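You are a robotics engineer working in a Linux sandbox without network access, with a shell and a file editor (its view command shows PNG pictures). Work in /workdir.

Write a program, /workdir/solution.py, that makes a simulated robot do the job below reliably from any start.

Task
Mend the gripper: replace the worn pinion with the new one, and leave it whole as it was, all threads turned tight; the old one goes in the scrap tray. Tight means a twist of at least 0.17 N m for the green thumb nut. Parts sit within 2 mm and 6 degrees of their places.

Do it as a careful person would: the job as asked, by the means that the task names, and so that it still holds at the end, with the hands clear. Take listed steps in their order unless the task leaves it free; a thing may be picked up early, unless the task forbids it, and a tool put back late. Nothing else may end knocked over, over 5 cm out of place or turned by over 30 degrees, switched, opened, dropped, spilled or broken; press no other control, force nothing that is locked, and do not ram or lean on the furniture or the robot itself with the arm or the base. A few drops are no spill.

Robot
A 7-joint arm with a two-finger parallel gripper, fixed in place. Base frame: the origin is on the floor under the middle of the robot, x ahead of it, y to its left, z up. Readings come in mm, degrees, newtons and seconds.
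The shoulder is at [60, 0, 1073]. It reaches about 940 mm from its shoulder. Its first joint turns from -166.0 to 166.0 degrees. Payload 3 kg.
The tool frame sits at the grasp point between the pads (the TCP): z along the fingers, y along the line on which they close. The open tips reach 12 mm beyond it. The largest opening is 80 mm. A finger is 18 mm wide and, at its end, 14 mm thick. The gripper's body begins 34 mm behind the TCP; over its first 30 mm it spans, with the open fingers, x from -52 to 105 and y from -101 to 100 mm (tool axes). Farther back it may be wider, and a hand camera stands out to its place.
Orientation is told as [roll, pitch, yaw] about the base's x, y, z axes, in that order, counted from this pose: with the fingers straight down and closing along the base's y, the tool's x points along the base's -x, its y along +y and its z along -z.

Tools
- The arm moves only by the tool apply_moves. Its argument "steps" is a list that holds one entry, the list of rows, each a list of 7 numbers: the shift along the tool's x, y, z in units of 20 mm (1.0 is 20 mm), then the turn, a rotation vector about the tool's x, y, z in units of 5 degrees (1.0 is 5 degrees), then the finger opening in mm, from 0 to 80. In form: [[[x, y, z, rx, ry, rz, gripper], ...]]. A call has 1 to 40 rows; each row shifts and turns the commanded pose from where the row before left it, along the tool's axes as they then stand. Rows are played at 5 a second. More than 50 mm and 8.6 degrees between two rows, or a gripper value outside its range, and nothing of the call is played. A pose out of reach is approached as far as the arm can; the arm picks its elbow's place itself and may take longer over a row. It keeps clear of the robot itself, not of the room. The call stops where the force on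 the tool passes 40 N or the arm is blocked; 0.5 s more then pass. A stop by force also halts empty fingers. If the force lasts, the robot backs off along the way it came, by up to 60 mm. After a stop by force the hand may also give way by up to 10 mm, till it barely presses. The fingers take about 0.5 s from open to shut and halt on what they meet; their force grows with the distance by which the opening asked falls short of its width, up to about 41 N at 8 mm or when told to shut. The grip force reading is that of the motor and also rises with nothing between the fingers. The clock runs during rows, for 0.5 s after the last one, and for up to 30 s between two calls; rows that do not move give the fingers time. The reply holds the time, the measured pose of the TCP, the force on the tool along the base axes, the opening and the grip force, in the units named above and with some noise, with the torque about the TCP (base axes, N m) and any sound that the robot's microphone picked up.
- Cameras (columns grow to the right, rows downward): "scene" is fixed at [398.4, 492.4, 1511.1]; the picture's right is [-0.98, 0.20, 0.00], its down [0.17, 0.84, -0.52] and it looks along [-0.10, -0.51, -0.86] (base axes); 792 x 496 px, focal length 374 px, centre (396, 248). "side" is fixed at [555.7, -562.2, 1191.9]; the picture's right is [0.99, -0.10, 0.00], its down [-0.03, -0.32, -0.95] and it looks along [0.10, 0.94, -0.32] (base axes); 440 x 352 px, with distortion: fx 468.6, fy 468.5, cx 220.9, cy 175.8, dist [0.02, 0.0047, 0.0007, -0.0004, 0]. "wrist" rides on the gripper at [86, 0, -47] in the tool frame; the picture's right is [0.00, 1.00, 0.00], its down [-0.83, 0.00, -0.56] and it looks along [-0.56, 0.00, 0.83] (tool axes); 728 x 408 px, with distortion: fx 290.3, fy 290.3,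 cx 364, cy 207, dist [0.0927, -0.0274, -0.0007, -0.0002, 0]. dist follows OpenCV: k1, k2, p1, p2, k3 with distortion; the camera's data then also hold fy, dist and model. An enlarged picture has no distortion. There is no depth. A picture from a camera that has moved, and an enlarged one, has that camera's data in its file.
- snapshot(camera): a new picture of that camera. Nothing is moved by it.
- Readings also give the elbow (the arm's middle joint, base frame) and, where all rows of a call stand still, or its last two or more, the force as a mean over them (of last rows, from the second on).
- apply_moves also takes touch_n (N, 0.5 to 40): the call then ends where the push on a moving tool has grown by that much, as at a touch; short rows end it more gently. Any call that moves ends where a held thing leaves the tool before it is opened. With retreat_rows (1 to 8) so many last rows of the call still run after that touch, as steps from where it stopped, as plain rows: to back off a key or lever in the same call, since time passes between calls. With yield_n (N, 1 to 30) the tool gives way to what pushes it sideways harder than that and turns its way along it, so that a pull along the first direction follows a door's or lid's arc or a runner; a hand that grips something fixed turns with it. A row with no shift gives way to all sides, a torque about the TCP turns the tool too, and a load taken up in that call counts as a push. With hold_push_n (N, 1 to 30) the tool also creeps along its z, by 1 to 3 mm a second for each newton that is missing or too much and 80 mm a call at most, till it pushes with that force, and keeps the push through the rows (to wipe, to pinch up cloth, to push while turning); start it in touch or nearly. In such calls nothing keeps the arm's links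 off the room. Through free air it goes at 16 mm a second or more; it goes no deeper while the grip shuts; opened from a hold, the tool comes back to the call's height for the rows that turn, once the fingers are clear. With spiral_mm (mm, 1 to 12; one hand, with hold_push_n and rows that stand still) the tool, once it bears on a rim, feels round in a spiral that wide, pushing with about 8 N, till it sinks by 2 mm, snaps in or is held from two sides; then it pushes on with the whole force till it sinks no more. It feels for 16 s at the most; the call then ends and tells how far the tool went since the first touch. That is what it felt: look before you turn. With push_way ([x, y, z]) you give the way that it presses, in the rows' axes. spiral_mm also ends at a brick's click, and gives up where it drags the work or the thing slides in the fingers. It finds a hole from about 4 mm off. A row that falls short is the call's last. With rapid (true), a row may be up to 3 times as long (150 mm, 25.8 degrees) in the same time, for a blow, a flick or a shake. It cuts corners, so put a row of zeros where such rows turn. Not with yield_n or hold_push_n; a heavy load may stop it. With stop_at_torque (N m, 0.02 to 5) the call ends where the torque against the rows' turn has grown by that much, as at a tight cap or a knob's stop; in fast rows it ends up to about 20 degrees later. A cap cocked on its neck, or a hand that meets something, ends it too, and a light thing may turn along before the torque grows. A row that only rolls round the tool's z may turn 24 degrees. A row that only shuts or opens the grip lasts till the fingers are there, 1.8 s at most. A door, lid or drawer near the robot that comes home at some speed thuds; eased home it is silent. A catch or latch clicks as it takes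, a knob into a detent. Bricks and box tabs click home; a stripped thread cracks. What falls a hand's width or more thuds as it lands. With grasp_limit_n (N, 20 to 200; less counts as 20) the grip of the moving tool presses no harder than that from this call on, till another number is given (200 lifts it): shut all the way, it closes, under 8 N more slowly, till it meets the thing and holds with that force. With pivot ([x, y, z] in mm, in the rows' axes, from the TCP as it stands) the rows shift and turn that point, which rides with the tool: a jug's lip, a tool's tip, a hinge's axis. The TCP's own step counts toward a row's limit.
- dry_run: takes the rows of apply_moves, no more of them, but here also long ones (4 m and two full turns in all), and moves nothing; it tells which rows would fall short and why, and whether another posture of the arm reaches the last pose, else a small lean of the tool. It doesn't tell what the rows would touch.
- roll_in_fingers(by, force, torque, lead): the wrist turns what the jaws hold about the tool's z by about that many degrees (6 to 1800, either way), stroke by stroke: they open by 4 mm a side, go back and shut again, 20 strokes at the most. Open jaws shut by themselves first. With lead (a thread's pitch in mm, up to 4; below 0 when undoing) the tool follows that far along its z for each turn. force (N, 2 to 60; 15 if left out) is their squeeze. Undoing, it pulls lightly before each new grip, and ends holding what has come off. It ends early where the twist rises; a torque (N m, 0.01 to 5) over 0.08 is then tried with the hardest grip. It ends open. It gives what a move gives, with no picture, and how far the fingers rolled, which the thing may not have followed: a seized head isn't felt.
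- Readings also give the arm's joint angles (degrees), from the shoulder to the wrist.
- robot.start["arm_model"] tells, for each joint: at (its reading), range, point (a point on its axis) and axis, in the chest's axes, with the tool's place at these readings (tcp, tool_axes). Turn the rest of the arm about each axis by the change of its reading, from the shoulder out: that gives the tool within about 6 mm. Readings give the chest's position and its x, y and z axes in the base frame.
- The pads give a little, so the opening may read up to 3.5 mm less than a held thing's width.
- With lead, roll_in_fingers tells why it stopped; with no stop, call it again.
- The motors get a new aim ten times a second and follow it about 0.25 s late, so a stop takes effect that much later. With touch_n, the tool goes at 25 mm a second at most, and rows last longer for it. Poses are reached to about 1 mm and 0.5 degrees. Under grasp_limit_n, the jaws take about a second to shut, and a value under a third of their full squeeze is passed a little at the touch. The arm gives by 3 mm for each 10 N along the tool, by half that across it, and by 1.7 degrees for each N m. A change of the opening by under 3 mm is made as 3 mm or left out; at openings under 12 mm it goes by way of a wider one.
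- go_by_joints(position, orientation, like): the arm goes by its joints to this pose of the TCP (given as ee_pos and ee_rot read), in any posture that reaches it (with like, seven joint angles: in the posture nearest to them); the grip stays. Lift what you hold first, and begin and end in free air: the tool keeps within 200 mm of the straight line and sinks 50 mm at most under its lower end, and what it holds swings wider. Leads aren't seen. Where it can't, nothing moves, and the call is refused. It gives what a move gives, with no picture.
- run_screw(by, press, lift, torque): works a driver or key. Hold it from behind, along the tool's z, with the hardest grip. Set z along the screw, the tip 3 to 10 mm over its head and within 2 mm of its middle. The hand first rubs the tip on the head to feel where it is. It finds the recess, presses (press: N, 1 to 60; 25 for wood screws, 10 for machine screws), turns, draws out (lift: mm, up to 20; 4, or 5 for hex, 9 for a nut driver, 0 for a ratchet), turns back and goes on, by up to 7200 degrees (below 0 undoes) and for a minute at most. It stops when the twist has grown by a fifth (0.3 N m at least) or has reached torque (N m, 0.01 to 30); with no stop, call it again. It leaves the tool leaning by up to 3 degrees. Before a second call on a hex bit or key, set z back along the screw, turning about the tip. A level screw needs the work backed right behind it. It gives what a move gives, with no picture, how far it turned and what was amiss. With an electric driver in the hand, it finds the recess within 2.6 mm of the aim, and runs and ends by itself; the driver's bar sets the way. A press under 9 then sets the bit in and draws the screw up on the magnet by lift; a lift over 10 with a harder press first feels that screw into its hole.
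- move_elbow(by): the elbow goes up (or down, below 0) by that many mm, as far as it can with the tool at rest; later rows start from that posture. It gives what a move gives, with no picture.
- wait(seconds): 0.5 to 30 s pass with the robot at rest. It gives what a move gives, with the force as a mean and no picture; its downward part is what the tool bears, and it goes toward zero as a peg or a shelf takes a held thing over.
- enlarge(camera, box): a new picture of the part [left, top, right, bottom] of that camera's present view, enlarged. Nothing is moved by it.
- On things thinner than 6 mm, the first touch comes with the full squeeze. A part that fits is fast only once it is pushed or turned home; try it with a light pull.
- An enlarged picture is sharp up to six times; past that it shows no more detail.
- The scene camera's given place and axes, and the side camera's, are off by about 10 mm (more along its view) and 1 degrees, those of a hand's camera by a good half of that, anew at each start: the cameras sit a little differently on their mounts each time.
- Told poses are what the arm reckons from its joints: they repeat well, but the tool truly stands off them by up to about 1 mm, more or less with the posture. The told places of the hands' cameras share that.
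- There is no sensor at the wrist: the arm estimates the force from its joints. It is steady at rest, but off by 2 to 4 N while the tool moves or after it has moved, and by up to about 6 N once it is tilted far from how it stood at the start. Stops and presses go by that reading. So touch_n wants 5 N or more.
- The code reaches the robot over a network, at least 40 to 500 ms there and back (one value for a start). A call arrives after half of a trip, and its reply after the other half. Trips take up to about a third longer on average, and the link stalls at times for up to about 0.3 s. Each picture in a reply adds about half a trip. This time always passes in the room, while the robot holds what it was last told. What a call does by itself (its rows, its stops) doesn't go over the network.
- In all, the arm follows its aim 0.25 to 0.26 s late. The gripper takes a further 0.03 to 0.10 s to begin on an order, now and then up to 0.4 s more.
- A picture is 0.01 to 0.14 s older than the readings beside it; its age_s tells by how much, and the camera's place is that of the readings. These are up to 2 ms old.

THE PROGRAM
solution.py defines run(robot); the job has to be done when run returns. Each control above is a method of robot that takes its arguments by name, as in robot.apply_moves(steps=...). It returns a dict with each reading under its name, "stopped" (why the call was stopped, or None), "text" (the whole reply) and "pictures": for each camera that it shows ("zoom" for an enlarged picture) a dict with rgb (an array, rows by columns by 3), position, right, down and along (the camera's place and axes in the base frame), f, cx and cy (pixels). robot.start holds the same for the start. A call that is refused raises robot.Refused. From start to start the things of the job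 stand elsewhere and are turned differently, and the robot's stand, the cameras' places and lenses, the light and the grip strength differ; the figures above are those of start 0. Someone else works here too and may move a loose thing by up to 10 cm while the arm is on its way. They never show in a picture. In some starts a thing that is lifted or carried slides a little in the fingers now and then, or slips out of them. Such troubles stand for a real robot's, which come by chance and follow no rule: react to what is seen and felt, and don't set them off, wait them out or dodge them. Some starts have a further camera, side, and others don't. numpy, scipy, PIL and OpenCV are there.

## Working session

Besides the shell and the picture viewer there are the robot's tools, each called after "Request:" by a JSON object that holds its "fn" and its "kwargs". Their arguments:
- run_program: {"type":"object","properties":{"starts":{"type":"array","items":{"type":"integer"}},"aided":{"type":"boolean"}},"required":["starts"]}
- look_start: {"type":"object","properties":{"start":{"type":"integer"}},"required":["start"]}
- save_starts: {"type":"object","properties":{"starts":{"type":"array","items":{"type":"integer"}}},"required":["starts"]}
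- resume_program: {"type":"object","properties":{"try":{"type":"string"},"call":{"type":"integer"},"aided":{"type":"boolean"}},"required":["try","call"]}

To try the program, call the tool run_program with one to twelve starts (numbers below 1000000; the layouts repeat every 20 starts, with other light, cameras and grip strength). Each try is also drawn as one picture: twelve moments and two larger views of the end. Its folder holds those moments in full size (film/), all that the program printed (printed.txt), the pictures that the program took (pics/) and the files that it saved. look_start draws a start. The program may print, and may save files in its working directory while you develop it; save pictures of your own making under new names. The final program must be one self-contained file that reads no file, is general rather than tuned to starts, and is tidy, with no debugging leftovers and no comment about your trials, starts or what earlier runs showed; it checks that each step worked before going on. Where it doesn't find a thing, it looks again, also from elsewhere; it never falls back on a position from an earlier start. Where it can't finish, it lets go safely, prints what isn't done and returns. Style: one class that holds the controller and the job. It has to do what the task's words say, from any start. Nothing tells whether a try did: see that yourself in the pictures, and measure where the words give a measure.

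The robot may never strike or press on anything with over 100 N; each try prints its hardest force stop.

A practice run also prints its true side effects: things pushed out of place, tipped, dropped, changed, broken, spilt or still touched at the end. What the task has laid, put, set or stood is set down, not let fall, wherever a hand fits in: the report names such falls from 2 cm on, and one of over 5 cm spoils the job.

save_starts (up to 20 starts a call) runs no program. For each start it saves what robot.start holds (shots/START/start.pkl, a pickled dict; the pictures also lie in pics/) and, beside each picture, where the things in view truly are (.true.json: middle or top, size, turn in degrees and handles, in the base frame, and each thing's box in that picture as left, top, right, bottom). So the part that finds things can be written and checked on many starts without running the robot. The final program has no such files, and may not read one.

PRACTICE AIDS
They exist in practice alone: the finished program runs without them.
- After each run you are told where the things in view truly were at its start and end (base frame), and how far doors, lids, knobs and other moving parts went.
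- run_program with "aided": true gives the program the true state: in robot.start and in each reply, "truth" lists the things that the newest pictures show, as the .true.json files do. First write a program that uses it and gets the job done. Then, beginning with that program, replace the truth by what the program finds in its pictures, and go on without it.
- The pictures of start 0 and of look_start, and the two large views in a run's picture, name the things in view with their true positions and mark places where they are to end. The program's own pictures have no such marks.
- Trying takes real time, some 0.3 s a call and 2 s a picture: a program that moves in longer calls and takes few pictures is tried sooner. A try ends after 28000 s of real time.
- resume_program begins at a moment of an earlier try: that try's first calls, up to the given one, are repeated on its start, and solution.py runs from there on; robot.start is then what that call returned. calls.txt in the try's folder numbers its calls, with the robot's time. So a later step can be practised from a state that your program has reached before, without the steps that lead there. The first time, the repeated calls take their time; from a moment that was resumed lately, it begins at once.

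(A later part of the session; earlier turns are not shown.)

```bash
cd /workdir; sed -n 430,860p main.py
```

```text
    @staticmethod
    def finger_solids(view, grown):
        return [corners(box, grown) @ view.tool.T + view.tcp for box in fingers(view.opening)]

    def unhidden(self, view):
        """The pixels that show neither the unit nor the fingers nor what they hold."""
        solids = self.finger_solids(view, 3) + self.solids(part for part in self.parts if part.mounted)
        if self.held:
            solids.append((self.held.cloud @ self.held.hand_axes.T + self.held.hand_place) @ view.tool.T + view.tcp)
        return cv2.dilate(np.uint8(self.covered(view, solids) | view.blank), np.ones((5, 5))) == 0

    @staticmethod
    def tint(view):
        """Redness, blueness and lightness of each pixel, as logarithms."""
        red, green, blue = cv2.split(np.log(cv2.GaussianBlur(np.float32(view.rgb), (0, 0), .8) + 6))
        return np.dstack([red - green, blue - green, (red + green + blue) / 3])

    def mask(self, view, colour):
        """The pixels of a colour. All but green are judged against the table's colour."""
        if colour == 'green':
            red, green, blue = cv2.split(cv2.GaussianBlur(np.float32(view.rgb), (0, 0), .8))
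            return green - 1.1 * np.maximum(red, blue) > 5
        red, blue, light = cv2.split(self.tint(view) - self.table_colour)
        red[(view.rgb[..., 0] > 240) & (red < 0)] = 0       # glare cuts off red first, then green
        blue[view.rgb[..., 1] > 245] -= .1
        shade = np.minimum(light, 0)
        return {'table': (abs(red + .03 * shade) < .1) & (blue < .13) & (blue > .55 * shade - .3) & (light > -1.4),
                'white': (abs(red + .08) < .2) & (blue > .15) & (light > -.9),
                'black': (abs(red) < .35) & ((light < -1.45) | (light < -.7) & (blue > .45 * light + .4)),
                'brass': (red > 0) & (red < .4) & (blue < .55 * shade - .45),
                'brown': (red > .15) & (red < .6) & (blue > -1.3) & (light < -.5),
                'red': (red > .8) & (blue > -1.)}[colour]

    def edges(self, view, part, place, axes):
        """Samples of the edges that the part shows in this view: those of its face, and its outline."""
        solids, samples = [solid @ axes.T + place for solid in part.solids], [part.face]
        bare = ~self.covered(view, solids + self.finger_solids(view, 1))
        for solid, placed in zip(part.solids, solids):
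            order = cv2.convexHull(np.float32(self.project(view, placed)), None, True, False)[:, 0]
            line = solid[np.r_[order, order[0]]]
            run = np.r_[0, np.cumsum(np.linalg.norm(np.diff(line, axis=0), axis=1))]
            marks = np.arange(0, run[-1], np.sqrt(part.radius) / 2.5)
            rim = outline(np.transpose([np.interp(marks, run, values) for values in line.T]),
                          (view.position - place) @ axes)
            samples.append(rim[self.sample(view, bare, (rim[None, :, :3] - rim[:, 3:]) @ axes.T + place)[0] > .9])
        return np.vstack(samples)

    def match(self, view, part, place, axes, freedoms, band=1.):
        """Move a part's edges to where the picture shows them. Returns place, axes and a score.

        freedoms lists (shift, turn, count): a step for each mm of band, and how many of them to try
        each way. The search is repeated with ever narrower bands.
        """
        steps = np.array([np.r_[shift, spin] for shift, spin, _ in freedoms])
        counts = [count for *_, count in freedoms]
        image = np.sqrt(np.float32(view.rgb) + 4)
        scale = view.focal / ((place - view.position) @ view.axes[2])
        while band > .03:
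            edges, width = self.edges(view, part, place, axes), max(band, .15, .9 / scale)
            smooth = cv2.GaussianBlur(image, (0, 0), max(.6, .45 * width * scale))
            moves = band * np.array(list(product(*(range(-n, n + 1) for n in counts)))) @ steps
            places = place + moves[:, :3]
            turns = Rotation.from_rotvec(moves[:, 3:], degrees=True).as_matrix() @ axes
            outside, inside, deeper = (
                self.sample(view, smooth, (edges[:, :3] + k * width * edges[:, 3:]) @ turns.transpose(0, 2, 1)
                            + places[:, None]) for k in (-1, 1, 3))
            across, within = (np.tanh(np.linalg.norm(d, axis=-1) / 2) for d in (outside - inside, inside - deeper))
            scores = (across - within / 2).mean(1)
            best = scores.argmax()
            place, axes, band, counts = places[best], turns[best], band / 2, [2] * len(counts)
        return place, axes, scores[best]

    @staticmethod
    def shifts(ways, count):
        return [(way, 0 * Z, count) for way in ways]

    @staticmethod
    def twist(part, axis, degrees, band=1.):
        """The freedom of a part to turn about this axis by so much each way; a round one needs none."""
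        step = np.degrees(1 / part.radius)
        return [(0 * Z, axis * step, int(min(degrees, part.period / 2) / step / band) + 1)] if part.period else []

    def shows(self, view, part, place, axes):
        """The share of the part's pixels that have its colour."""
        pixels = self.covered(view, [solid @ axes.T + place for solid in part.solids])
        return (self.mask(view, part.colour) & pixels).sum() / max(pixels.sum(), 1)

    # ---- Finding the unit

    def green_spots(self, view):
        """Middle and radius of each green spot that lies whole in the picture."""
        _, _, stats, middles = cv2.connectedComponentsWithStats(np.uint8(self.mask(view, 'green')))
        size = np.array(view.rgb.shape[1::-1])
        return [(middle, np.sqrt(stat[4] / np.pi)) for stat, middle in zip(stats[1:], middles[1:])
                if stat[4] > 25 and (stat[:2] > 1).all() and (stat[:2] + stat[2:4] < size - 1).all()]

    def nut_pair(self, views):
        """Two green things of a nut's size that stand level and as far apart as the studs, or None."""
        sights = [[(view, self.ray(view, middle), radius) for middle, radius in self.green_spots(view)]
                  for view in views]
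        things = []
        for these, those in combinations(sights, 2):
            for pair in product(these, those):
                (first, one, _), (second, other, _) = pair
                if one @ other > .99:
                    continue
                ranges = np.linalg.lstsq(np.c_[one, -other], second.position - first.position, rcond=None)[0]
                ends = first.position + ranges[0] * one, second.position + ranges[1] * other
                radii = np.array([radius * r * (way @ view.axes[2]) ** 1.5 / view.focal
                                  for (view, way, radius), r in zip(pair, ranges)])
                miss = np.linalg.norm(ends[0] - ends[1])
                if miss < 12 and (abs(radii - 12.5) < 4).all():
                    things.append((np.mean(ends, 0), miss / 3 + abs(radii - 12.5).sum()))
        best, lowest_cost = None, np.inf
        for (one, flaw), (other, more) in combinations(things, 2):
            errors = abs(np.linalg.norm(one - other) - 2 * STUD), abs(one[2] - other[2])
            if max(errors) < 9 and sum(errors) + flaw + more < lowest_cost:
                best, lowest_cost = (one, other), sum(errors) + flaw + more
        return best

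    def set_frame(self, top, yaw):
        """Place the unit by the point between the tops of its nuts."""
        outward = heading(top - SHOULDER)
        self.yaw = outward + wrap(yaw - outward, 180)
        self.origin, self.axes = top - self.nuts[0].seat[2] * Z, turn(self.yaw)
        for part in self.parts:
            if part.mounted:
                part.place, part.axes = self.world(part.seat), self.axes

    def over(self, local, yaw=0., lean=0.):
        return np.r_[self.world(local), 0, lean, self.yaw + yaw]

    def find_unit(self):
        """Look round from high up till the nuts are seen from two places, then from over them."""
        level, first = SHOULDER[2] + 60, heading(self.pose[:3] - SHOULDER)
        self.move(at_height(self.pose, level), 80)
        views = []
        for radius, aside in product((430, 540), (0, 20, -20, 40, -40, 60, -60, 80, -80)):
            if abs(first + aside) > 75:
                continue
            self.move(np.r_[at_height(SHOULDER + turn(first + aside) @ X * radius, level), 0, -8, first + aside])
            views.append(self.look())
            pair = self.nut_pair(views)
            if pair is None:
                continue
            self.set_frame(np.mean(pair, 0) + 4 * Z, heading(pair[1] - pair[0]))
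            self.take_overviews()
            closer = self.nut_pair(self.overviews)
            if closer is not None:
                self.set_frame(np.mean(closer, 0) + 4 * Z, heading(closer[1] - closer[0]))
                return
            views = []
            self.move(at_height(self.pose, level))
        raise RuntimeError('the gripper to be mended was not found')

    def take_overviews(self):
        self.overviews = []
        for x, y, lean in ((0, -170, 0), (-130, 0, 12), (0, 170, 0)):
            for pose in self.within_reach(self.over([x, y, 370], lean=lean)):
                self.travel(pose, None if self.held else 80)
                self.overviews.append(self.look())
                self.square_arm()

    def adjust(self, sightings, heights_known):
        """Fit the camera's mount and the unit's place to where the nuts were seen."""
        top = self.world(self.nuts[0].seat * Z)

        def errors(guess):
            self.mount = guess[:6]
            self.set_frame(guess[6:9], guess[9])
            misses = [(self.project(self.aim(s.view), self.world(s.local)) - s.pixel) * s.mm for s in sightings]
            return np.r_[np.ravel(misses), guess[:3] * .02, guess[3:6] * .3, (guess[8] - top[2]) * 20 * heights_known]
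        fit = least_squares(errors, np.r_[self.mount, top, self.yaw], loss='soft_l1', f_scale=.4)
        return np.median(abs(errors(fit.x)[:2 * len(sightings)]))

    def calibrate(self):
        """Measure the camera's mount and the unit's place: by sight from all round, the height by touch."""
        sightings = []
        for yaw, ahead, aside, z in ((0, 10, 80, 230), (0, 10, -80, 230), (0, 0, 0, 185), (-60, 20, 0, 195),
                                     (40, 30, 0, 270), (90, 30, 70, 215), (90, 30, -70, 215), (150, 10, 0, 215),
                                     (90, 20, 0, 180)):
            poses = self.within_reach(self.over(turn(yaw) @ [ahead, aside, z], yaw))
            if not poses:
                continue
            self.travel(poses[0])
            view = self.look(self.world([0, 0, 105]), 75)
            spots = self.green_spots(view)
            for nut in self.nuts:
                local = nut.seat - 4.5 * Z
                mm = (self.world(local) - view.position) @ view.axes[2] / view.focal
                near = [middle for middle, radius in spots if 9 < radius * mm < 19
                        and np.linalg.norm(middle - self.project(view, self.world(local))) * mm < 35]
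                if len(near) == 1:
                    sightings.append(Record(view=view, nut=nut, local=local, pixel=near[0], mm=mm))
        if len(sightings) < 8:
            raise RuntimeError('the nuts were not seen well enough')
        self.adjust(sightings, False)
        top = self.world(self.bridge.seat)[2] + TIP
        self.travel(self.over(self.bridge.seat + (TIP + 35) * Z, 90), 0)
        if self.feel(top - 20, 1.5, 6):
            raise RuntimeError('the bridge was not felt where it was seen')
        self.origin[2] += self.measured()[2] - top
        self.move(at_height(self.pose, self.pose[2] + 30))
        for _ in range(2):
            self.adjust(sightings, True)
            for s in sightings:
                place, _, s.score = self.match(s.view, s.nut, s.nut.place, self.axes, self.shifts([X, Y], 4))
                s.local, s.pixel = s.nut.seat, self.project(s.view, place)
        sightings = [s for s in sightings if s.score > .3]
        if len(sightings) < 8 or self.adjust(sightings, True) > .6:
            raise RuntimeError('the sightings of the nuts do not agree')

    # ---- Finding what is on the table

    def chart(self):
        """Map the bare table, the tray and what else stands about, from the overviews."""
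        places = self.map_places(0)
        views = [self.aim(view) for view in self.overviews]
        if self.table_colour is None:
            round_unit = self.world(np.vstack([circle(radius, 90) for radius in range(90, 200, 10)]))
            before = round_unit[self.local(round_unit)[:, 0] < 40][None]
            self.table_colour = np.median(np.hstack([self.sample(v, self.tint(v), before) for v in views])[0], 0)
        free, lit, seen = np.zeros((3, CELLS, CELLS), bool)
        for view in views:
            unhidden = self.unhidden(view)
            bare = unhidden & self.mask(view, 'table')
            free |= self.sample(view, bare, places) > .5
            lit |= self.sample(view, bare & (self.tint(view)[..., 2] > self.table_colour[2] - .7), places) > .5
            seen |= self.sample(view, unhidden & (cv2.dilate(np.uint8(self.mask(view, 'red')), np.ones((7, 7))) == 0),
                                places) > .9
        free, lit = (self.largest(cv2.morphologyEx(np.uint8(c), cv2.MORPH_OPEN, np.ones((3, 3)))) for c in (free, lit))
        top = self.footprint(places[lit])
        self.free, self.table = free & top, self.depth(top) > 12
        beside_unit = self.footprint(self.world(corners((-70, 70, -80, 80, 0, 0))))
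        blocked = seen & ~free & ~beside_unit & np.logical_or.accumulate(free)
        self.blocked = cv2.morphologyEx(np.uint8(blocked), cv2.MORPH_OPEN, np.ones((4, 4))) > 0
        self.find_tray(views)
        for part in self.parts:
            if part.place is not None:
                self.note(part, part.place, part.axes)

    @staticmethod
    def largest(cells):
        count, labels, stats, _ = cv2.connectedComponentsWithStats(np.uint8(cells), connectivity=4)
        return labels == 1 + stats[1:, 4].argmax() if count > 1 else labels > 0

    @staticmethod
    def depth(cells):
        """How far each of these cells is from the nearest other one."""
        return cv2.distanceTransform(np.uint8(cells), cv2.DIST_L2, 5) * CELL

    def find_tray(self, views):
        """The tray covers the cells that look red both at its rim and at its foot."""
        red = np.zeros((CELLS, CELLS), bool)
        for view in views:
            mask = self.mask(view, 'red')
            red |= np.all([self.sample(view, mask, self.map_places(z)) > .5 for z in (4, TRAY_HEIGHT)], 0)
        red = self.largest(red & (self.depth(~self.free) < 60))
        if red.sum() * CELL ** 2 < 2000:
            return False
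        self.tray = self.footprint(self.map_places(0)[red])
        return True

    def floor(self, place):
        return self.origin[2] + TRAY_FLOOR * self.tray[self.cell(place)]

    def note(self, part, place, axes):
        """Enter a part on the map."""
        part.place, part.axes = place, axes
        self.blocked &= cv2.dilate(np.uint8(self.footprint(part.cloud @ axes.T + place)), np.ones((13, 13))) == 0

    def patches(self, view, part):
        """The pixels of the part's colour that have the table behind them."""
        rays = self.ray(view, np.indices(view.rgb.shape[1::-1]).T)
        ground = view.position + rays * (self.origin[2] - view.position[2]) / np.minimum(rays[..., 2:], -.01)
        return self.mask(view, part.colour) & self.table[self.cell(ground)]

    def candidates(self, part, least=.6):
        """Places on the table where the overviews show a patch of the part's colour and size."""
        places, votes = self.map_places(part.height / 2), np.zeros((CELLS, CELLS), np.float32)
        reach = np.hypot(*np.mgrid[-45:46, -45:46]) * CELL
        core, ring = reach < min(part.radius, 12) - 2, abs(reach - part.radius - 16) < 4
        for view in self.overviews:
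            patches = self.sample(view, self.patches(view, part) & self.unhidden(view), places)
            votes += np.maximum(cv2.filter2D(patches, -1, core / core.sum() - 2 * ring / ring.sum()), 0)
        votes *= (1 - cv2.filter2D(np.float32(self.blocked | ~self.table), -1, ring / ring.sum())) ** 2
        votes *= self.depth(~(self.free | self.tray)) < 35
        away = np.linalg.norm(places - self.origin, axis=-1)
        votes *= np.clip(2.2 - away / 250, .3, 1) * (away > part.radius + 45)
        found = []
        while votes.max() > least and len(found) < 4:
            place = places[np.unravel_index(votes.argmax(), votes.shape)]
            votes[np.linalg.norm(places - place, axis=-1) < part.radius + 14] = 0
            if not any(other is not part and other.place is not None and other.colour == part.colour
                       and np.linalg.norm((other.place - place)[:2]) < 12 for other in self.parts):
                found.append(place)
        return found

    def look_down(self, target, radius, distance, without=None, yaw=None, slant=14):
        """Look at a place from about this slant and yaw, as far as reach and surroundings allow."""
        opening = self.opening if self.held else 50
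        relief, body, options = self.relief(without) + self.origin[2], self.body(opening), []
        rim = circle(min(radius, 16), 8, 1) + target
        for way, (lean, more), farther in product(self.yaws(target), ((0, 0), (0, 10), (20, -14), (-15, 16)),
                                                  (0, 40, 90)):
            eye = target + (distance + farther) * turn(way, -slant - more) @ Z
            sight = np.linspace(rim, eye[None].repeat(8, 0), 40)[3:]
            hidden = (relief[self.cell(sight)] > sight[..., 2]).any(0).mean()
            off = abs(way - self.pose[5]) / 8 if yaw is None else abs(wrap(way - yaw)) / 2
            options.append(Record(cost=more + 2 * abs(lean) + farther / 2 + off + 200 * hidden, body=body,
                                  pose=np.r_[eye - turn(way, lean) @ FINGERS_DOWN @ self.eye, 0, lean, way]))
        best = self.best_option(options, self.heights(), MARGINS[-1])
        if best is None:
            return None
        self.travel(best.pose, opening)
        return self.look(target, radius)

    def shows_hub(self, view, place, axes):
        """Whether a nut shows the ring of its hub where it should have a plain face."""
        rings = np.array([circle(radius, 48) for radius in np.arange(5.5, 10.3, .5)]) @ axes.T + place
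        light = self.sample(view, np.log(cv2.GaussianBlur(np.float32(view.rgb[..., 1]), (0, 0), 1.2) + 6), rings)
        return np.median(abs(np.diff(light, axis=0)).max(0)) > .055

    def inspect(self, part, place, axes):
        """Whether a close look finds the part upright near this place; if so, it is noted."""
        across = heading(axes[:, 1]) if part is self.bridge else None
        view = self.look_down(place, part.radius + 20, 135 + part.radius, part, across)
        if view is None:
            return False
        freedoms = self.shifts([X, Y], 6) + self.twist(part, Z, 15, 1.5)
        place, axes, score = self.match(view, part, place, axes, freedoms, 1.5)
        if (score < .25 or self.shows(view, part, place, axes) < .5
                or part in self.nuts and self.shows_hub(view, place, axes)):
            return False
        self.note(part, place, axes)
        return True

    def evidence(self, view, part, target):
        """A coarse picture of how much each pixel speaks for the part, or against it."""
        twins = [solid @ other.axes.T + other.place for other in self.parts for solid in other.solids
                 if other is not part and other.place is not None and other.colour == part.colour]
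        votes = (2. * self.patches(view, part) - 1) * np.where(self.unhidden(view), 1, .5)
        votes[self.covered(view, twins + self.finger_solids(view, 1))] = -.2
        shrink = min((target - view.position) @ view.axes[2] / view.focal * 7 / np.sqrt(part.radius), 1)
        votes = cv2.resize(np.float32(votes), None, fx=shrink, fy=shrink, interpolation=cv2.INTER_AREA)
        return Record(votes=votes - .5 * cv2.GaussianBlur(votes, (0, 0), 8), position=view.position, axes=view.axes,
                      focal=view.focal * shrink, centre=(view.centre + .5) * shrink - .5)

    def overlap(self, sight, solids):
        """The sum of the votes under these solids."""
        hulls = [self.project(sight, solid) for solid in solids]
        low = np.maximum(np.vstack(hulls).min(0), 0).astype(int)
        high = np.maximum(np.vstack(hulls).max(0) + 2, 0).astype(int)
        votes = sight.votes[low[1]:high[1], low[0]:high[0]]
        return votes[paint(votes.shape, [hull - low for hull in hulls])].sum() if votes.size else 0.

    def fit_shape(self, sights, part, middle, seed):
        """Place and axes of the part near this middle that suit this evidence best: upright with seed 0, else in
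        any attitude.
        """
        on_unit = self.local(middle)[2] > 50
        ground = cv2.erode(np.minimum(self.relief(part), 58) * ~self.blocked, np.ones((5, 5))) * on_unit
        corner_points = np.vstack(part.solids)

        def placed(guess):
            axes = Rotation.from_euler('ZYZ', guess[3:], degrees=True).as_matrix()
            return middle + guess[:3] + axes[:, 2] * part.height / 2, axes

        def misfit(guess):
            place, axes = placed(guess)
            solids = [solid @ axes.T + place for solid in part.solids]
            points = corner_points @ axes.T + place
            gap = (points[:, 2] - ground[self.cell(points)] - self.floor(middle)).min()
            return (100 * max(-gap - .5, 0) + 15 * np.clip(gap - 1, 0, 12) * (not on_unit)
                    - np.mean([self.overlap(sight, solids) for sight in sights]))
        reach, tilts = 4 + part.radius / 2, (-10, 190) if seed else (1, 2)
        fit = differential_evolution(misfit, [(-reach, reach)] * 3 + [(-200, 200), tilts, (-100, 100)],
                                     strategy='randtobest1bin', maxiter=120, recombination=.9, seed=seed, polish=False)
        return placed(fit.x)

    def right_way_up(self, view, part, place, axes):
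        """Settle what outlines leave open: which way up a nut lies. The collar is the same either way."""
        if part is self.collar or part in self.nuts and abs(axes[2, 2]) > .8:
            down, up = sorted([(place, axes), (place - 8.7 * axes[:, 2], axes @ turn(0, 180))],
                              key=lambda way: way[1][2, 2])
            place, axes = down if part in self.nuts and self.shows_hub(view, *up) else up
        return place, max(axes, axes @ turn(180), key=lambda way: way[:, 0] @ part.axes[:, 0])

    def likeness(self, views, part, place, axes):
        """How well the part's edges show in these views; zero if its colour doesn't."""
        if np.median([self.shows(view, part, place, axes) for view in views]) < .55:
            return 0.
        return np.mean([self.match(view, part, place, axes, self.shifts(view.axes[:2], 1))[2] for view in views])

    def survey(self, part, target, spread):
        """Look from several sides for the part, in any attitude and within spread mm of the target.

        Returns whether it was found; if so, it is noted.
        """
        outward, radius = heading(target - SHOULDER), spread + part.radius
        views = [self.look_down(target, radius, 125 + radius, part, outward + aside, slant)
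                 for aside, slant in ((0, 14), (-90, 36), (0, 36), (90, 36), (180, 36))]
        views = [view for view in views if view is not None]
        sights = [self.evidence(view, part, target) for view in views]
        grid = lattice(at_height(target - spread, self.origin[2] + 4), at_height(target + spread, target[2] + 25), 3)
        grid = grid.reshape(len(grid), -1, 3)
        votes = sum(self.sample(sight, cv2.GaussianBlur(sight.votes, (0, 0), 6), grid) for sight in sights)
        if len(views) < 3 or votes.max() < 0:
            return False
        middle = grid[np.unravel_index(votes.argmax(), votes.shape)]
        if spread > 2 * part.radius + 20:
            return self.survey(part, middle, 20)
        seeds, least, sure = (7, .35, .45) if part is self.bridge else (4, .2, .35)
        fits = []
        for seed in range(seeds):
            place, axes = self.right_way_up(views[0], part, *self.fit_shape(sights, part, middle, seed))
            fits.append((self.likeness(views, part, place, axes) * (seed > 0 or tilt(axes) < 5), place, axes))
            if fits[-1][0] > sure:
                break
        score, place, axes = max(fits, key=lambda fit: fit[0])
        if score > least:
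            self.note(part, place, axes)
            top = self.floor(place) + part.height
            if tilt(axes) < 15 and abs(place[2] - top) < 3:
                self.inspect(part, at_height(place, top), turn(heading(axes[:, 0])))
        return score > least

    def locate(self, part):
        """Find a loose part: where it was last, else anywhere on the table, else on or close by the unit."""
        if part.place is not None and (self.survey(part, part.place - part.axes[:, 2] * part.height / 2, 40)
                                       if tilt(part.axes) else self.inspect(part, part.place, part.axes)):
```

```bash
cd /workdir; sed -n 860,1292p main.py
```

```text
                                       if tilt(part.axes) else self.inspect(part, part.place, part.axes)):
            return
        for least in (.6, .3):
            part.place = None
            self.take_overviews()
            self.chart()
            if any(self.survey(part, place, 20) for place in self.candidates(part, least)):
                return
            if self.survey(part, self.world(80 * Z), 90):
                return
        raise RuntimeError('it was not found')

    def look_at_seat(self, part):
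        """See and note whether the part is on its shaft or studs. Returns whether it is down on its seat."""
        seat = self.world(part.seat)
        for ahead, yaw in ((0, 0), (10, 30)):
            self.travel(self.over(at_height(part.seat + ahead * X, 150 + part.radius / 2), yaw), 50)
            view = self.look(seat - 5 * Z, part.radius + 12)
            freedoms = self.shifts([Z], 9) + self.shifts([self.axes[:, 1]], 1) + self.twist(part, Z, 13)
            place, axes, score = self.match(view, part, seat + 6 * Z, self.axes, freedoms)
            part.mounted = score > .2 and self.shows(view, part, place, axes) > .5
            if part.mounted:
                part.place, part.axes = at_height(seat, max(place[2], seat[2])), axes
                return -4 < place[2] - seat[2] < SEATED
        part.place = None
        return False

    def jaw_places(self):
        """Where the tops of the unit's two jaws are along their travel."""
        self.travel(self.over([10, 0, 185]), 50)
        view = self.look(self.world(JAW_TOP * Z), 40)
        return np.array([self.local(self.match(view, JAW, self.world([0, y, JAW_TOP]), self.axes,
                                               self.shifts([self.axes[:, 1]], 12), .5)[0])[1] for y in JAW_PLACES])

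    # ---- Handling

    def take(self, part, grip):
        """Shut the fingers on a part that is known to be between them. Returns whether they hold it."""
        site, _, part.span = grip
        self.grip(0)
        if abs(self.reply['grip_width'] - part.span) > 3:
            self.grip(min(max(self.reply['grip_width'], part.span) + 12, 80))
            return False
        pose = self.measured()
        back = tool_axes(pose).T
        part.hand_axes = back @ part.axes
        part.hand_place = back @ (part.place - pose[:3]) * [1, 0, 1] - site * part.hand_axes[1, 2] * Y
        part.place, part.mounted, self.held = None, False, part
        return True

    def carried(self, pose):
        """Place and axes of the held part with the hand at this pose."""
        axes = tool_axes(pose)
        return pose[:3] + axes @ self.held.hand_place, axes @ self.held.hand_axes

    def check_hold(self):
        """Look how the held part has slid or turned in the fingers. Returns whether it was made out."""
        part = self.held
        view = self.look(self.carried(self.pose)[0] - 6 * Z, min(part.radius, 25) + 10)
        across = view.tool.T[:2] if part is self.bridge else view.tool.T[1:2]
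        freedoms = self.shifts([Z], 7) + self.shifts(across, 1) + self.twist(part, Z, 12)
        place, axes, score = self.match(view, part, view.tcp + view.tool @ part.hand_place - 2 * Z,
                                        view.tool @ part.hand_axes, freedoms)
        if score > .18:
            part.hand_place, part.hand_axes = (place - view.tcp) @ view.tool, view.tool.T @ axes
        return score > .18

    def release(self):
        width, self.held = self.held.span, None
        self.grip(width + 10)

    def grasps(self, part):
        """The ways to take a part where it is. Those that can't set it upright at once cost more, as do
        those with little slack in the opening, or with the site near the edge of the pads.
        """
        for grip in part.grips:
            site, way, width = grip
            ups = np.array([turn(0, lean)[2] for lean in LEANS
                            if (self.hand @ (turn(0, lean) @ FINGERS_DOWN)[2]).min() > -max(part.height + site, 14)])
            axis = part.axes @ (Z if way is None else way)
            bodies = {slack: self.body(width + slack) for slack in (14, 8)}
            for yaw, lean in product(self.yaws(part.place), LEANS):
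                wanted = turn(yaw) @ Y
                line = wanted - axis * (axis @ wanted) if way is None else axis * (axis @ wanted)
                if np.linalg.norm(line) < .92 or abs(line[2]) > .35:
                    continue
                roll = np.degrees(np.arcsin(line[2] / np.linalg.norm(line) / np.cos(np.radians(lean))))
                angles = np.r_[roll, lean, yaw + wrap(heading(line) - heading(turn(yaw, lean, roll) @ Y))]
                tool = turn(*angles[::-1])
                left = np.degrees(np.arccos(min((ups @ tool.T @ part.axes[:, 2]).max(), 1)))
                cost = 4 * left + abs(lean) / 2 + abs(roll) + abs(yaw - self.pose[5]) / 20
                square = grip is part.grips[0] and tilt(part.axes) == 0 == lean and (way is None or axis @ line < 0)
                for slack, beside in product(bodies, (0, -6, 6)):
                    straight = square and not beside
                    for back in [part.rise - site] if straight else (2, 6, 8, 10, 11.5, 13):
                        place = part.place + site * part.axes[:, 2] + tool @ [beside, 0, back]
                        inset = min(TIP - back, 9 - abs(beside))
                        extra = 0 if straight else 90 - 4 * inset + 20 * max(1 - inset, 0) + abs(beside)
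                        yield Record(cost=cost + extra - 3 * slack, pose=np.r_[place, angles], body=bodies[slack],
                                     grip=grip, opening=width + slack, straight=straight)

    def best_grasp(self, part):
        """The best grasp whose fingers come down clear of the part and of what it lies on."""
        cloud, floor = part.cloud @ part.axes.T + part.place, self.floor(part.place)
        swept = np.vstack([cloud - rise * Z for rise in range(0, 31, 6)])

        def allowed(grasp):
            axes = tool_axes(grasp.pose)
            if min((self.hand @ axes[2]).min() - 3, (grasp.body @ axes[2]).min() - 1) < floor - grasp.pose[2]:
                return False
            x, y, z = ((swept - grasp.pose[:3]) @ axes).T
            level_with_fingers = (abs(x) < 10) & (z < TIP + .5) & (z > -40)
            return not (level_with_fingers & ((abs(y) > grasp.grip[2] / 2 + 3) | (z < -31))).any()
        best = self.best_option(self.grasps(part), self.heights(part), 0, allowed)
        if best is None:
            raise RuntimeError('there is no room to take it')
        return best

    def pick(self, part):
        """Take a loose part. One that is to be fitted is laid anew till it can stand straight in the fingers."""
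        for _ in range(12):
            self.locate(part)
            grasp = self.best_grasp(part)
            self.travel(grasp.pose, grasp.opening, stay_high=True)
            if self.feel(grasp.pose[2] + 8, 5):
                self.feel(grasp.pose[2])
            if self.measured()[2] > grasp.pose[2] + 2:
                self.missed.append(grasp.pose)
                continue
            if grasp.straight:
                view = self.look(part.place, min(part.radius, 25) + 10)
                place, _, score = self.match(view, part, part.place, part.axes, self.shifts([X, Y], 4))
                if score < .15 or np.linalg.norm(place - part.place) > 3.5:
                    continue
            if not self.take(part, grasp.grip):
                self.missed.append(grasp.pose)
                continue
            if grasp.straight or part is self.worn:
                return
            self.raise_clear()
            self.lay_aside()
        raise RuntimeError('it could not be taken')

    def raise_clear(self):
        if not self.feel(self.pose[2] + self.held.lift + 3, 3, 15):
            raise RuntimeError('it is stuck')

    def pose_to_put(self, spots, least):
        """The best pose that brings the held part down on one of these (cost, spot).

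        The part is as upright as can be; if it has to tip, then toward the robot, where it is easiest to right.
        """
        part, body, options = self.held, self.body(self.opening), []
        spots = sorted(spots, key=lambda spot: spot[0])[:60]
        for yaw, lean in product(self.yaws(self.origin), LEANS):
            pose = np.r_[0, 0, 0, 0, lean, yaw]
            place, axes = self.carried(pose)
            foot = at_height(place - axes[:, 2] * part.height / 2, (body @ tool_axes(pose)[2]).min())
            if (self.hand @ tool_axes(pose)[2]).min() < foot[2] + 3:
                continue
            awkward = max(abs(wrap(heading(axes[:, 0]) - self.yaw)) - 40, 0) * (part is self.bridge)
            outward = axes[:2, 2] @ self.axes[:2, 0]
            cost = 4 * tilt(axes) + 20 * outward + awkward / 2 + abs(yaw - self.pose[5]) / 20
            options += [Record(cost=cost + more, pose=pose + np.r_[spot - foot, 0, 0, 0], body=body)
                        for more, spot in spots]
        best = self.best_option(options, self.heights(), least)
        return None if best is None else best.pose

    def put_down(self, pose, early):
        """Lower the held part till it bears, at most so much too early, and let go. Returns whether it did."""
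        part, z, doubt = self.held, pose[2], 8
        self.travel(pose, stay_high=True)
        before = self.carried(self.pose)[0][2]
        if tilt(part.hand_axes) > 179 and part is not self.worn and self.check_hold():
            z, doubt = z + before - self.carried(self.pose)[0][2], 0
        if self.feel(z + 8 + doubt, 5):
            self.feel(z - 5 - doubt, 1.5, 6)
        if not -4 - doubt < self.measured()[2] - z < early + doubt:
            self.move(at_height(self.pose, self.pose[2] + 20))
            return False
        place, axes = self.carried(self.measured())
        self.release()
        if tilt(axes) < 8:
            place, axes = at_height(place, self.floor(place) + part.height), turn(heading(axes[:, 0]))
        self.note(part, place, axes)
        return True

    def lay_aside(self):
        """Set the held part down on bare table with room all round: near by, or where it is easy to right."""
        part = self.held
        for _ in range(3):
            room = self.depth(self.free & ~self.tray & (self.relief() == 0))[::8, ::8] - part.radius
            places, roomy = self.map_places(0)[::8, ::8], room > 20
            if tilt(part.hand_axes) > 179:
                costs = np.linalg.norm(places - self.pose[:3], axis=-1) - 4 * np.minimum(room, 50)
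            else:
                costs = abs(np.linalg.norm(places - SHOULDER, axis=-1) - EASY_REACH) - 4 * np.minimum(room, 80)
            pose = self.pose_to_put(zip(costs[roomy], places[roomy]), MARGINS[-1])
            if pose is not None and self.put_down(pose, 4):
                return
            self.take_overviews()
            self.chart()
        raise RuntimeError('no place was found to lay it down')

    def look_at_tray(self):
        """Put the tray on the map as a close look shows it. Returns that view."""
        for _ in range(3):
            if self.tray.any():
                view = self.look_down(self.map_places(TRAY_HEIGHT)[self.tray].mean(0), 110, 220)
                area = self.tray.sum()
                if view is not None and self.find_tray([view]) and self.tray.sum() > .7 * area:
                    return view
            self.take_overviews()
            self.chart()
        raise RuntimeError('the scrap tray was not found')

    def scrap(self):
        """Set the worn pinion down in the tray, and see that it lies there."""
        worn = self.worn
        for _ in range(5):
            view, depth = self.look_at_tray(), self.depth(self.tray)
            if self.held:
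                places, inside = self.map_places(TRAY_FLOOR)[::3, ::3], depth[::3, ::3] > 24
                pose = self.pose_to_put(zip(-2 * depth[::3, ::3][inside], places[inside]), 2)
                if pose is not None:
                    self.put_down(pose, 12)
                continue
            if worn.place is None or self.shows(view, worn, worn.place, worn.axes) < .3:
                self.locate(worn)
            if depth[self.cell(worn.place)] > 8:
                return
            self.pick(worn)
        raise RuntimeError('it could not be put in the tray')

    # ---- The job

    def stroke_ends(self, nut):
        return heading(self.world(nut.seat) - SHOULDER) + np.array(YAW_RANGE) + [1, -1]

    def reach_in(self, pose, opening):
        """Bring the open fingers down round something on the unit."""
        self.travel(pose, opening, stay_high=True)
        if not (self.feel(pose[2] + 6, 5, 9) and self.feel(pose[2], 2, 9)):
            raise RuntimeError('something is in the way of the fingers')

    def unscrew(self, nut):
        """Undo a nut stroke by stroke, till it comes away with a light pull."""
        start, end = self.stroke_ends(nut)
        rise = PITCH * (end - start) / 360
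        self.reach_in(np.r_[nut.place + nut.rise * Z, 0, 0, start], nut.width + 10)
        for _ in range(14):
            self.spin(end, 0)
            z, place = self.pose[2], nut.place + rise * Z
            if self.local(place)[2] - nut.seat[2] > THREAD - 1:
                nut.place = place
                if not self.take(nut, nut.grips[0]):
                    break
                if self.feel(z + 9, 1, 8):
                    return
            nut.place, nut.mounted, self.held = place, True, None
            self.move(at_height(self.pose, z + rise), nut.width + 10)
            self.spin(start, nut.width + 10)
        raise RuntimeError('it did not come off')

    def lift_off(self, part):
        self.reach_in(np.r_[part.place + part.rise * Z, 0, 0, self.yaw + 90], part.width + 10)
        if not self.take(part, part.grips[0]):
            raise RuntimeError('it is not in its place')
        self.raise_clear()

    def remove(self, part):
        """Take a part off the unit, or up from where it fell, and put it away."""
        if part.mounted:
            (self.unscrew if part.colour == 'green' else self.lift_off)(part)
        elif part is not self.worn:
            self.pick(part)
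        (self.scrap if part is self.worn else self.lay_aside)()

    def pose_on_seat(self, yaw):
        """The pose near this yaw that has the held part on its seat."""
        part = self.held
        if part.period:
            axes = self.carried(np.r_[0, 0, 0, 0, 0, yaw])[1]
            yaw += wrap(self.yaw - heading(axes[:, 0]), part.period)
        return np.r_[self.world(part.seat) - self.carried(np.r_[0, 0, 0, 0, 0, yaw])[0], 0, 0, yaw]

    def thread_on(self, yaw, short=0.):
        """Lower the held part over its shaft or studs, to so far short of its seat."""
        part = self.held
        self.travel(self.pose_on_seat(yaw) + np.r_[0, 0, part.lift + 12, 0, 0, 0], stay_high=True)
        for twist in (0, 1, -1):
            if not self.check_hold():
                raise RuntimeError('it is askew in the fingers')
            pose = self.pose_on_seat(yaw) + np.r_[0, 0, 0, 0, 0, twist * 70 / part.radius]
            goal = pose[2] + short
            self.move(at_height(pose, pose[2] + part.lift + 12), step=10)
            self.feel(pose[2] + part.lift + 3, 4)
            self.feel(goal - 3, 1.5)
            if self.measured()[2] > goal + SEATED:
                self.play([self.pose] * 3, 0, hold_push_n=8, spiral_mm=3)
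            if self.measured()[2] > goal + SEATED:
                self.feel(goal - 3, 1.5)
            if self.measured()[2] < goal + SEATED:
                return
            self.move(at_height(self.pose, pose[2] + part.lift + 12), step=5)
        raise RuntimeError('it does not go on')

    def let_go_on_unit(self):
        part = self.held
        part.place, part.axes = self.carried(self.measured())
        part.mounted = True
        self.release()

    def screw_on(self, nut):
        """Set the held nut on its stud, run it down stroke by stroke and turn it tight."""
        end, start = self.stroke_ends(nut)
        sink = PITCH * (start - end) / 360
        self.thread_on(start, THREAD)
        z = self.pose_on_seat(start)[2] + THREAD - 1
        self.play([at_height(self.pose_on_seat(yaw), z) for yaw in np.linspace(start, end, 37)], 0)
        self.let_go_on_unit()
        strokes = int((THREAD + .2) / sink) + 1
        for stroke in range(1, strokes + 3):
            over = nut.rise + max(THREAD - (stroke + .5) * sink, 0)
            self.move(np.r_[self.world(nut.seat + over * Z), 0, 0, self.pose[5]])
            self.spin(start, nut.width + 10)
            tight = stroke >= strokes and self.tighten(nut, end)
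            if stroke < strokes:
                self.spin(end, 0)
            self.grip(nut.width + 10)
            if tight:
                return
        raise RuntimeError('it did not get tight')

    def tighten(self, nut, end):
        """Turn on, with a new grip each time. Returns whether the twist was twice surely over the one asked for.

        A stop by torque eases the nut a little, so a plain turn in which the pads slip comes last.
        """
        count = 0
        while count < 2 and self.pose[5] - 60 > end:
            self.grip(nut.width + 10)
            self.grip(0)
            self.spin(self.pose[5] - 40, 0, 4, stop_at_torque=TIGHT + TWIST_ERROR)
            count += 'torque' in (self.reply['stopped'] or '')
        self.spin(self.pose[5] - 20, 0, 4)
        return count == 2

    def restore_jaws(self):
        """See that the unit's jaws stand as they did at first. One that doesn't is slid back between the fingers."""
        aims = self.jaws.copy()
        for attempt in range(5):
            errors = self.jaw_places() - self.jaws
            side = abs(errors).argmax()
            if abs(errors[side]) < 1:
                return
            aims[side] -= errors[side] * (attempt > 1)
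            self.reach_in(self.over([0, aims[side], JAW_TOP + 6]), 26 + 2 * abs(errors[side]))
            self.grip(0)
            self.grip(26)
        raise RuntimeError('the jaws of the gripper do not stand as they did')

    def fit(self, part):
        """Put a part in its place, and see that it is there. One that sits wrongly comes off first."""
        if part.mounted:
            self.remove(part)
        if part is self.new:
            self.restore_jaws()
        self.pick(part)
        if part.colour == 'green':
            self.screw_on(part)
        else:
            self.thread_on(self.yaw + 90)
            self.let_go_on_unit()
        if not self.look_at_seat(part):
            raise RuntimeError('it is not seated')
        if part is self.new:
            self.restore_jaws()

    def free_hand(self):
        """Lay down what the hand holds, or open it and draw it up."""
        if self.held:
            self.raise_clear()
            self.lay_aside()
        self.grip(min(max(self.reply['grip_width'] + 10, 33), 80))
        self.feel(self.pose[2] + 30, 5, 15)

    def persist(self, step, part):
        """Do a step with a part. After a trouble, free the hand, see where the part is and try again."""
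        for attempt in range(4):
            try:
                if attempt:
                    self.free_hand()
                    if part.mounted or part.place is None:
                        self.look_at_seat(part)
                return step(part)
            except RuntimeError as trouble:
                print(f'Trouble with the {part.name}: {trouble}.')
        raise RuntimeError(f'the troubles with the {part.name} did not end')

    def mend(self):
        """Do the whole job. Whatever stops it, tell what is left to do and draw the hand clear."""
        steps = [(self.remove, part) for part in (*self.nuts, self.bridge, self.collar, self.worn)]
        steps += [(self.fit, part) for part in (self.new, self.collar, self.bridge, *self.nuts)]
        try:
            self.find_unit()
            self.calibrate()
            self.chart()
            for place in self.candidates(self.new)[:1]:
                self.note(self.new, place + self.new.height / 2 * Z, self.axes)
            self.jaws = self.jaw_places()
            while steps:
                self.persist(*steps[0])
                del steps[0]
            self.restore_jaws()
            print('The gripper is mended.')
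        except Exception as trouble:
            left = [f'{step.__name__} the {part.name}' for step, part in steps] + ['check the jaws']
            print(f'Stopped: {trouble}. Not done: {", ".join(left)}.')
        self.withdraw()

    def withdraw(self):
        """End with an empty, open hand high over the table."""
        try:
            self.free_hand()
            if self.origin is not None:
                self.travel(at_height(self.pose, self.origin[2] + 300) * [1, 1, 1, 0, 0, 1], 80)
        except (RuntimeError, self.robot.Refused) as trouble:
            print(f'The hand could not be drawn clear: {trouble}.')


def run(robot):
    Mender(robot).mend()
```

```bash
cd /workdir; cat dev.py; cat x4.py; for s in 3000 3013 3019; do echo == $s; wc -l runs/036_start$s/log.txt; cat runs/036_start$s/printed.txt | cut -c1-160 | tail -20; done
```

```text
# ======== development wrapper (not part of the final program)
import pickle, re, time, traceback
def L(*a):
    with open('log.txt', 'a') as f: print(*a, file=f)
def F(x, n=1): return ' '.join(f'{v:.{n}f}' for v in np.ravel(x))
import sys
def who(k=2, n=2):
    f, o = sys._getframe(k), []
    while f and len(o) < n:
        if f.f_code.co_name not in ('play', 'move', '<genexpr>', 'w', 'call', 'look'): o.append(f.f_code.co_name)
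        f = f.f_back
    return '<'.join(o)
class Spy:
    def __init__(s, robot): s.r = robot; s.start = robot.start; s.m = None; s.n = 0; s.truth = robot.start.get('truth'); s.t = 0; s.Refused = robot.Refused
    def __getattr__(s, name):
        def call(**kw):
            r = getattr(s.r, name)(**kw); s.n += 1
            if r.get('truth'): s.truth = r['truth']
            if 'ee_pos' in r and name not in ('snapshot', 'enlarge'):
                s.t = r['t']; m = s.m
                p = m.local(np.array(r['ee_pos'])) if m.origin is not None else r['ee_pos']
                extra = ' '.join(l for l in r['text'].split('\n') if not re.match(r'(t|ee_|contact_f|mean f|moment|grip_w|finger_f|joint|elbow|chest)\S*[: ]', l))
                extra = extra.replace("the force on the tool changed by as much as was asked; the commanded pose now lies on the row's line, as far along as the tool got", 'TOUCH')
                L(f"#{s.n} {r['t']:.0f}s {who()} [{F(p)}] [{F(r['ee_rot'])}] F[{F(r.get('mean force', r['contact_force']))}] Mz{r['moment'][2]} w{r['grip_width']} g{r['finger_force']:.0f} J[{F(r['joint angles'], 0)}] {extra}")
            return r
        return call
class Dev(Mender):
    def __init__(s, robot):
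        spy = Spy(robot); spy.m = s; s.metas = []; s.hook = None; s.recent = []
        super().__init__(spy)
    def look(s, target=None, radius=None):
        v = super().look(target, radius); v.n = s.robot.n; v.tag = who(2, 2); v.truth = s.robot.truth
        cv2.imwrite(f'v{v.n:03d}.jpg', v.rgb[..., ::-1], [cv2.IMWRITE_JPEG_QUALITY, 97])
        meta = {k: x for k, x in vars(v).items() if k not in ('rgb', 'blank')}; s.recent.append(v); s.recent = s.recent[-6:]
        meta.update(held=s.held and s.held.name, parts=[(p.name, p.mounted, p.place, p.axes) for p in s.parts])
        meta.update(origin=None if s.origin is None else s.origin.copy(), yaw=s.yaw, mount=s.mount.copy(), table=s.table_colour, target=target)
        with open('views.pkl', 'ab') as f: pickle.dump(meta, f)
        L(f'#{v.n} look {v.tag}')
        return v
    def match(s, view, model, place, axes, freedoms, band=1.):
        r = super().match(view, model, place, axes, freedoms, band); w = who(2, 1)
        if w not in ('calibrate', 'likeness', '<listcomp>'):
            part = [p for p in s.parts if p is model]; t = ''
            if part and view.truth:
                c = r[0] - r[1][:, 2] * part[0].height / 2
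                T = min((t for t in view.truth if 'centre' in t), key=lambda t: np.linalg.norm(t['centre'] - c))
                t = f"col {max(s.shows(view, p, r[0], r[1]) for p in part):.2f} err[{F((c - T['centre']) @ s.axes)}] tilt{T['tilt']}" + (f" yawerr {wrap(heading(r[1][:, 0]) - T['yaw'] - 90, part[0].period):.1f}" if part[0].period else '')
            L(f"   match {w} v{view.n} at[{F(s.local(r[0]), 2)}] d[{F((r[0] - place) @ s.axes, 2)}] yaw {wrap(heading(r[1][:, 0]) - s.yaw):.1f} score {r[2]:.2f} {t}")
            im = view.rgb[..., ::-1].copy()
            for q in s.project(view, s.edges(view, model, r[0], r[1])[:, :3] @ r[1].T + r[0]): cv2.circle(im, np.int32(q * 4).tolist(), 6, (255, 0, 255), -1, cv2.LINE_AA, 2)
            cv2.imwrite(f'm{view.n:03d}_{w}.jpg', im)
        return r
    def adjust(s, sightings, known):
        r = super().adjust(sightings, known); L(f'   adjust n{len(sightings)} med {r:.2f} mount {F(s.mount, 2)} origin {F(s.origin)} yaw {s.yaw:.2f} score {min(getattr(x, "score", 0) for x in sightings):.2f}'); return r
    def evidence(s, view, part, target):
        r = super().evidence(view, part, target); r.view = view; return r
    def shows(s, view, part, place, axes):
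        r = super().shows(view, part, place, axes)
        if who(2, 1) == 'scrap': L(f'   shows in tray {r:.2f}')
        return r
    def fit_shape(s, sights, part, middle, seed):
        s.t0 = time.process_time(); s.middle = middle; return super().fit_shape(sights, part, middle, seed)
    def likeness(s, views, part, place, axes):
        t0, middle = s.t0, s.middle; sights = [Record(view=v) for v in views]; score = r = super().likeness(views, part, place, axes); c = place - axes[:, 2] * part.height / 2; t = ''
        T = [t for t in s.robot.truth or [] if 'centre' in t and part.name.split()[-1] in t['name']]
        if T: T = min(T, key=lambda t: np.linalg.norm(t['centre'] - c)); t = f"true {T['name']} err[{F((c - T['centre']) @ s.axes)}] tilt{T['tilt']}"
        L(f"   SHAPE {part.name} views {[x.view.n for x in sights]} from[{F(s.local(middle))}] at[{F(s.local(c))}] tilt {tilt(axes):.0f} x[{F(axes[:, 0] @ s.axes, 2)}] score {score:.2f} {t} cpu {time.process_time() - t0:.0f}")
        ims = []
        for x in sights:
            im = x.view.rgb[..., ::-1].copy()
            for q in s.project(x.view, s.edges(x.view, part, place, axes)[len(part.face):, :3] @ axes.T + place): cv2.circle(im, np.int32(q * 4).tolist(), 5, (255, 0, 255), -1, cv2.LINE_AA, 2)
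            ims.append(im[:, 110:618])
        cv2.imwrite(f's{s.robot.n:03d}.jpg', np.hstack(ims)); pickle.dump((s.blocked, s.tray, s.free), open(f's{s.robot.n:03d}.pkl', 'wb'))
        return r
    def best_grasp(s, part):
        t0 = time.process_time(); g = super().best_grasp(part)
        L(f"   GRASP {part.name} [{F(s.local(g.pose[:3]))}] [{F(g.pose[3:])}] grip {g.grip[0]},{g.grip[2]} open {g.opening} straight {g.straight} cost {g.cost:.0f} cpu {time.process_time() - t0:.1f}"); return g
    def put_down(s, pose, early):
        L(f"   PUT {s.held.name} [{F(s.local(pose[:3]))}] [{F(pose[3:])}] tilt {tilt(s.carried(pose)[1]):.0f}"); return super().put_down(pose, early)
    def chart(s):
        super().chart(); r = s.relief(); im = np.zeros((CELLS, CELLS, 3), np.uint8); im[s.free] = (60, 120, 60); im[r > 0] = (r[r > 0] * .7 + 55).clip(0, 255)[:, None]; im[s.tray, 2] = 200
        cv2.imwrite(f'map{s.robot.n:03d}.png', im[::-1, ::-1])
    def tell(s):
        if s.robot.truth and s.origin is not None:
            L('   TRUTH', '; '.join(f"{t['name'].split()[-1]} {F(s.local(np.array(t['centre'])))} y{wrap(t['yaw'] - s.yaw + 90):.0f} t{t['tilt']}" for t in s.robot.truth if 'centre' in t and 'USB' not in t['name'] and 'leaf' not in t['name']))
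def stage(name, tell=False):
    def w(s, *a, **k):
        arg = ' '.join(x.name for x in a if hasattr(x, 'name')); L(f'== {name} {arg}')
        try: r = getattr(Mender, name)(s, *a, **k)
        except RuntimeError as x:
            if name in ('remove', 'fit'): L('TROUBLE', name, arg, x)
            raise
        if r is not None: L(f'   {name} ->', re.sub(r'\s+', ' ', str(np.round(r, 2) if isinstance(r, np.ndarray) else [F(s.local(x), 0) for x in r] if isinstance(r, list) else getattr(r, 'over', r)))[:200])
        if tell: s.tell()
        return r
    w.__name__ = name
    if hasattr(Mender, name): setattr(Dev, name, w)
for n in 'calibrate remove fit screw_on pick lay_aside scrap thread_on tighten candidates locate survey restore_jaws free_hand'.split(): stage(n)
for n in 'jaw_places look_at_seat'.split(): stage(n, True)
def run(robot):
    m = Dev(robot)
    if 'prepare' in globals(): prepare(m)
    t0 = time.process_time()
    try: m.mend(); print('END', end=' ')
    except Exception as e:
        L(traceback.format_exc()); print('FAIL', repr(e)[:150], end=' ')
    print(f'calls {m.robot.n} t {m.robot.t:.0f} cpu {time.process_time() - t0:.0f}')


# practice only: let parts fall over the unit, to have states to recover from
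def prepare(m):
    rng = np.random.default_rng(int(abs(m.pose[:3].sum() * 977 + m.lens['rgb'].sum())) % 2 ** 31)
    names = [p.name for p in (*m.nuts, m.bridge, m.collar, m.worn)]
    order = [(n, 'off') for n in names] + [(n, 'on') for n in ('new pinion', 'collar', 'bridge', 'near nut', 'far nut')]
    plan = [c for c in order if rng.random() < .17]; L('PLAN', plan)
    play = m.play
    def dropping(poses, opening, **options):
        key = m.held and (m.held.name, 'on' if (m.held.name, 'seen') in plan else 'off')
        if m.held and not options and key in plan and len(poses) > 2:
            a, b = m.local(m.pose[:3]), m.local(poses[-1][:3])
            way = [t for t in np.linspace(0, 1, 50) if abs((a + t * (b - a))[0]) < 65 and abs((a + t * (b - a))[1]) < 70 and (a + t * (b - a))[2] > 100]
            if way and (np.linalg.norm((b - a)[:2]) > 30 or rng.random() < .25):
                plan.remove(key); t = rng.choice(way); end = poses[-1]; at = m.pose + t * (end - m.pose)
                m.move(at); L('DROP', key, F(m.local(at[:3])))
                on = (end - at) * min(1, 12 / (np.linalg.norm((end - at)[:3]) + 1e-6), 6 / (np.linalg.norm((end - at)[3:]) + 1e-6))
                play([at + on, at + 2 * on], m.held.span + 6); m.grip(0)
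        return play(poses, opening, **options)
    m.play = dropping
    fit = m.fit
    def fitting(part):
        if (part.name, 'seen') not in plan: plan.append((part.name, 'seen'))
        return fit(part)
    fitting.__name__ = 'fit'; m.fit = fitting
    fit2 = m.fit; todo = [1]
    def nudging(part):
        if part is m.new and todo:
            todo.pop()
            for side in (0, 1):
                d = rng.uniform(-5, 5); L('NUDGE', side, F(d))
                m.reach_in(m.over([0, m.jaws[side] + d, JAW_TOP + 6]), 26 + 2 * abs(d)); m.grip(0); m.grip(26)
        return fit2(part)
    nudging.__name__ = 'fit'; m.fit = nudging
== 3000
800 runs/036_start3000/log.txt
Trouble with the near nut: it slipped out of the fingers.
Trouble with the bridge: it slipped out of the fingers.
Trouble with the bridge: it was not found.
Trouble with the bridge: it was not found.
Trouble with the bridge: it was not found.
Stopped: the troubles with the bridge did not end. Not done: fit the bridge, fit the near nut, fit the far nut, check the jaws.
The hand could not be drawn clear: a pose is out of reach.
END calls 532 t 1155 cpu 1251
== 3013
1225 runs/036_start3013/log.txt
Trouble with the bridge: it slipped out of the fingers.
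Trouble with the bridge: it could not be taken.
Trouble with the far nut: it slipped out of the fingers.
Stopped: the jaws of the gripper do not stand as they did. Not done: check the jaws.
END calls 882 t 2154 cpu 705
== 3019
831 runs/036_start3019/log.txt
Trouble with the collar: it slipped out of the fingers.
Trouble with the collar: it could not be taken.
Trouble with the collar: it could not be taken.
Trouble with the collar: it could not be taken.
Stopped: the troubles with the collar did not end. Not done: fit the collar, fit the bridge, fit the near nut, fit the far nut, check the jaws.
END calls 596 t 1355 cpu 228
```

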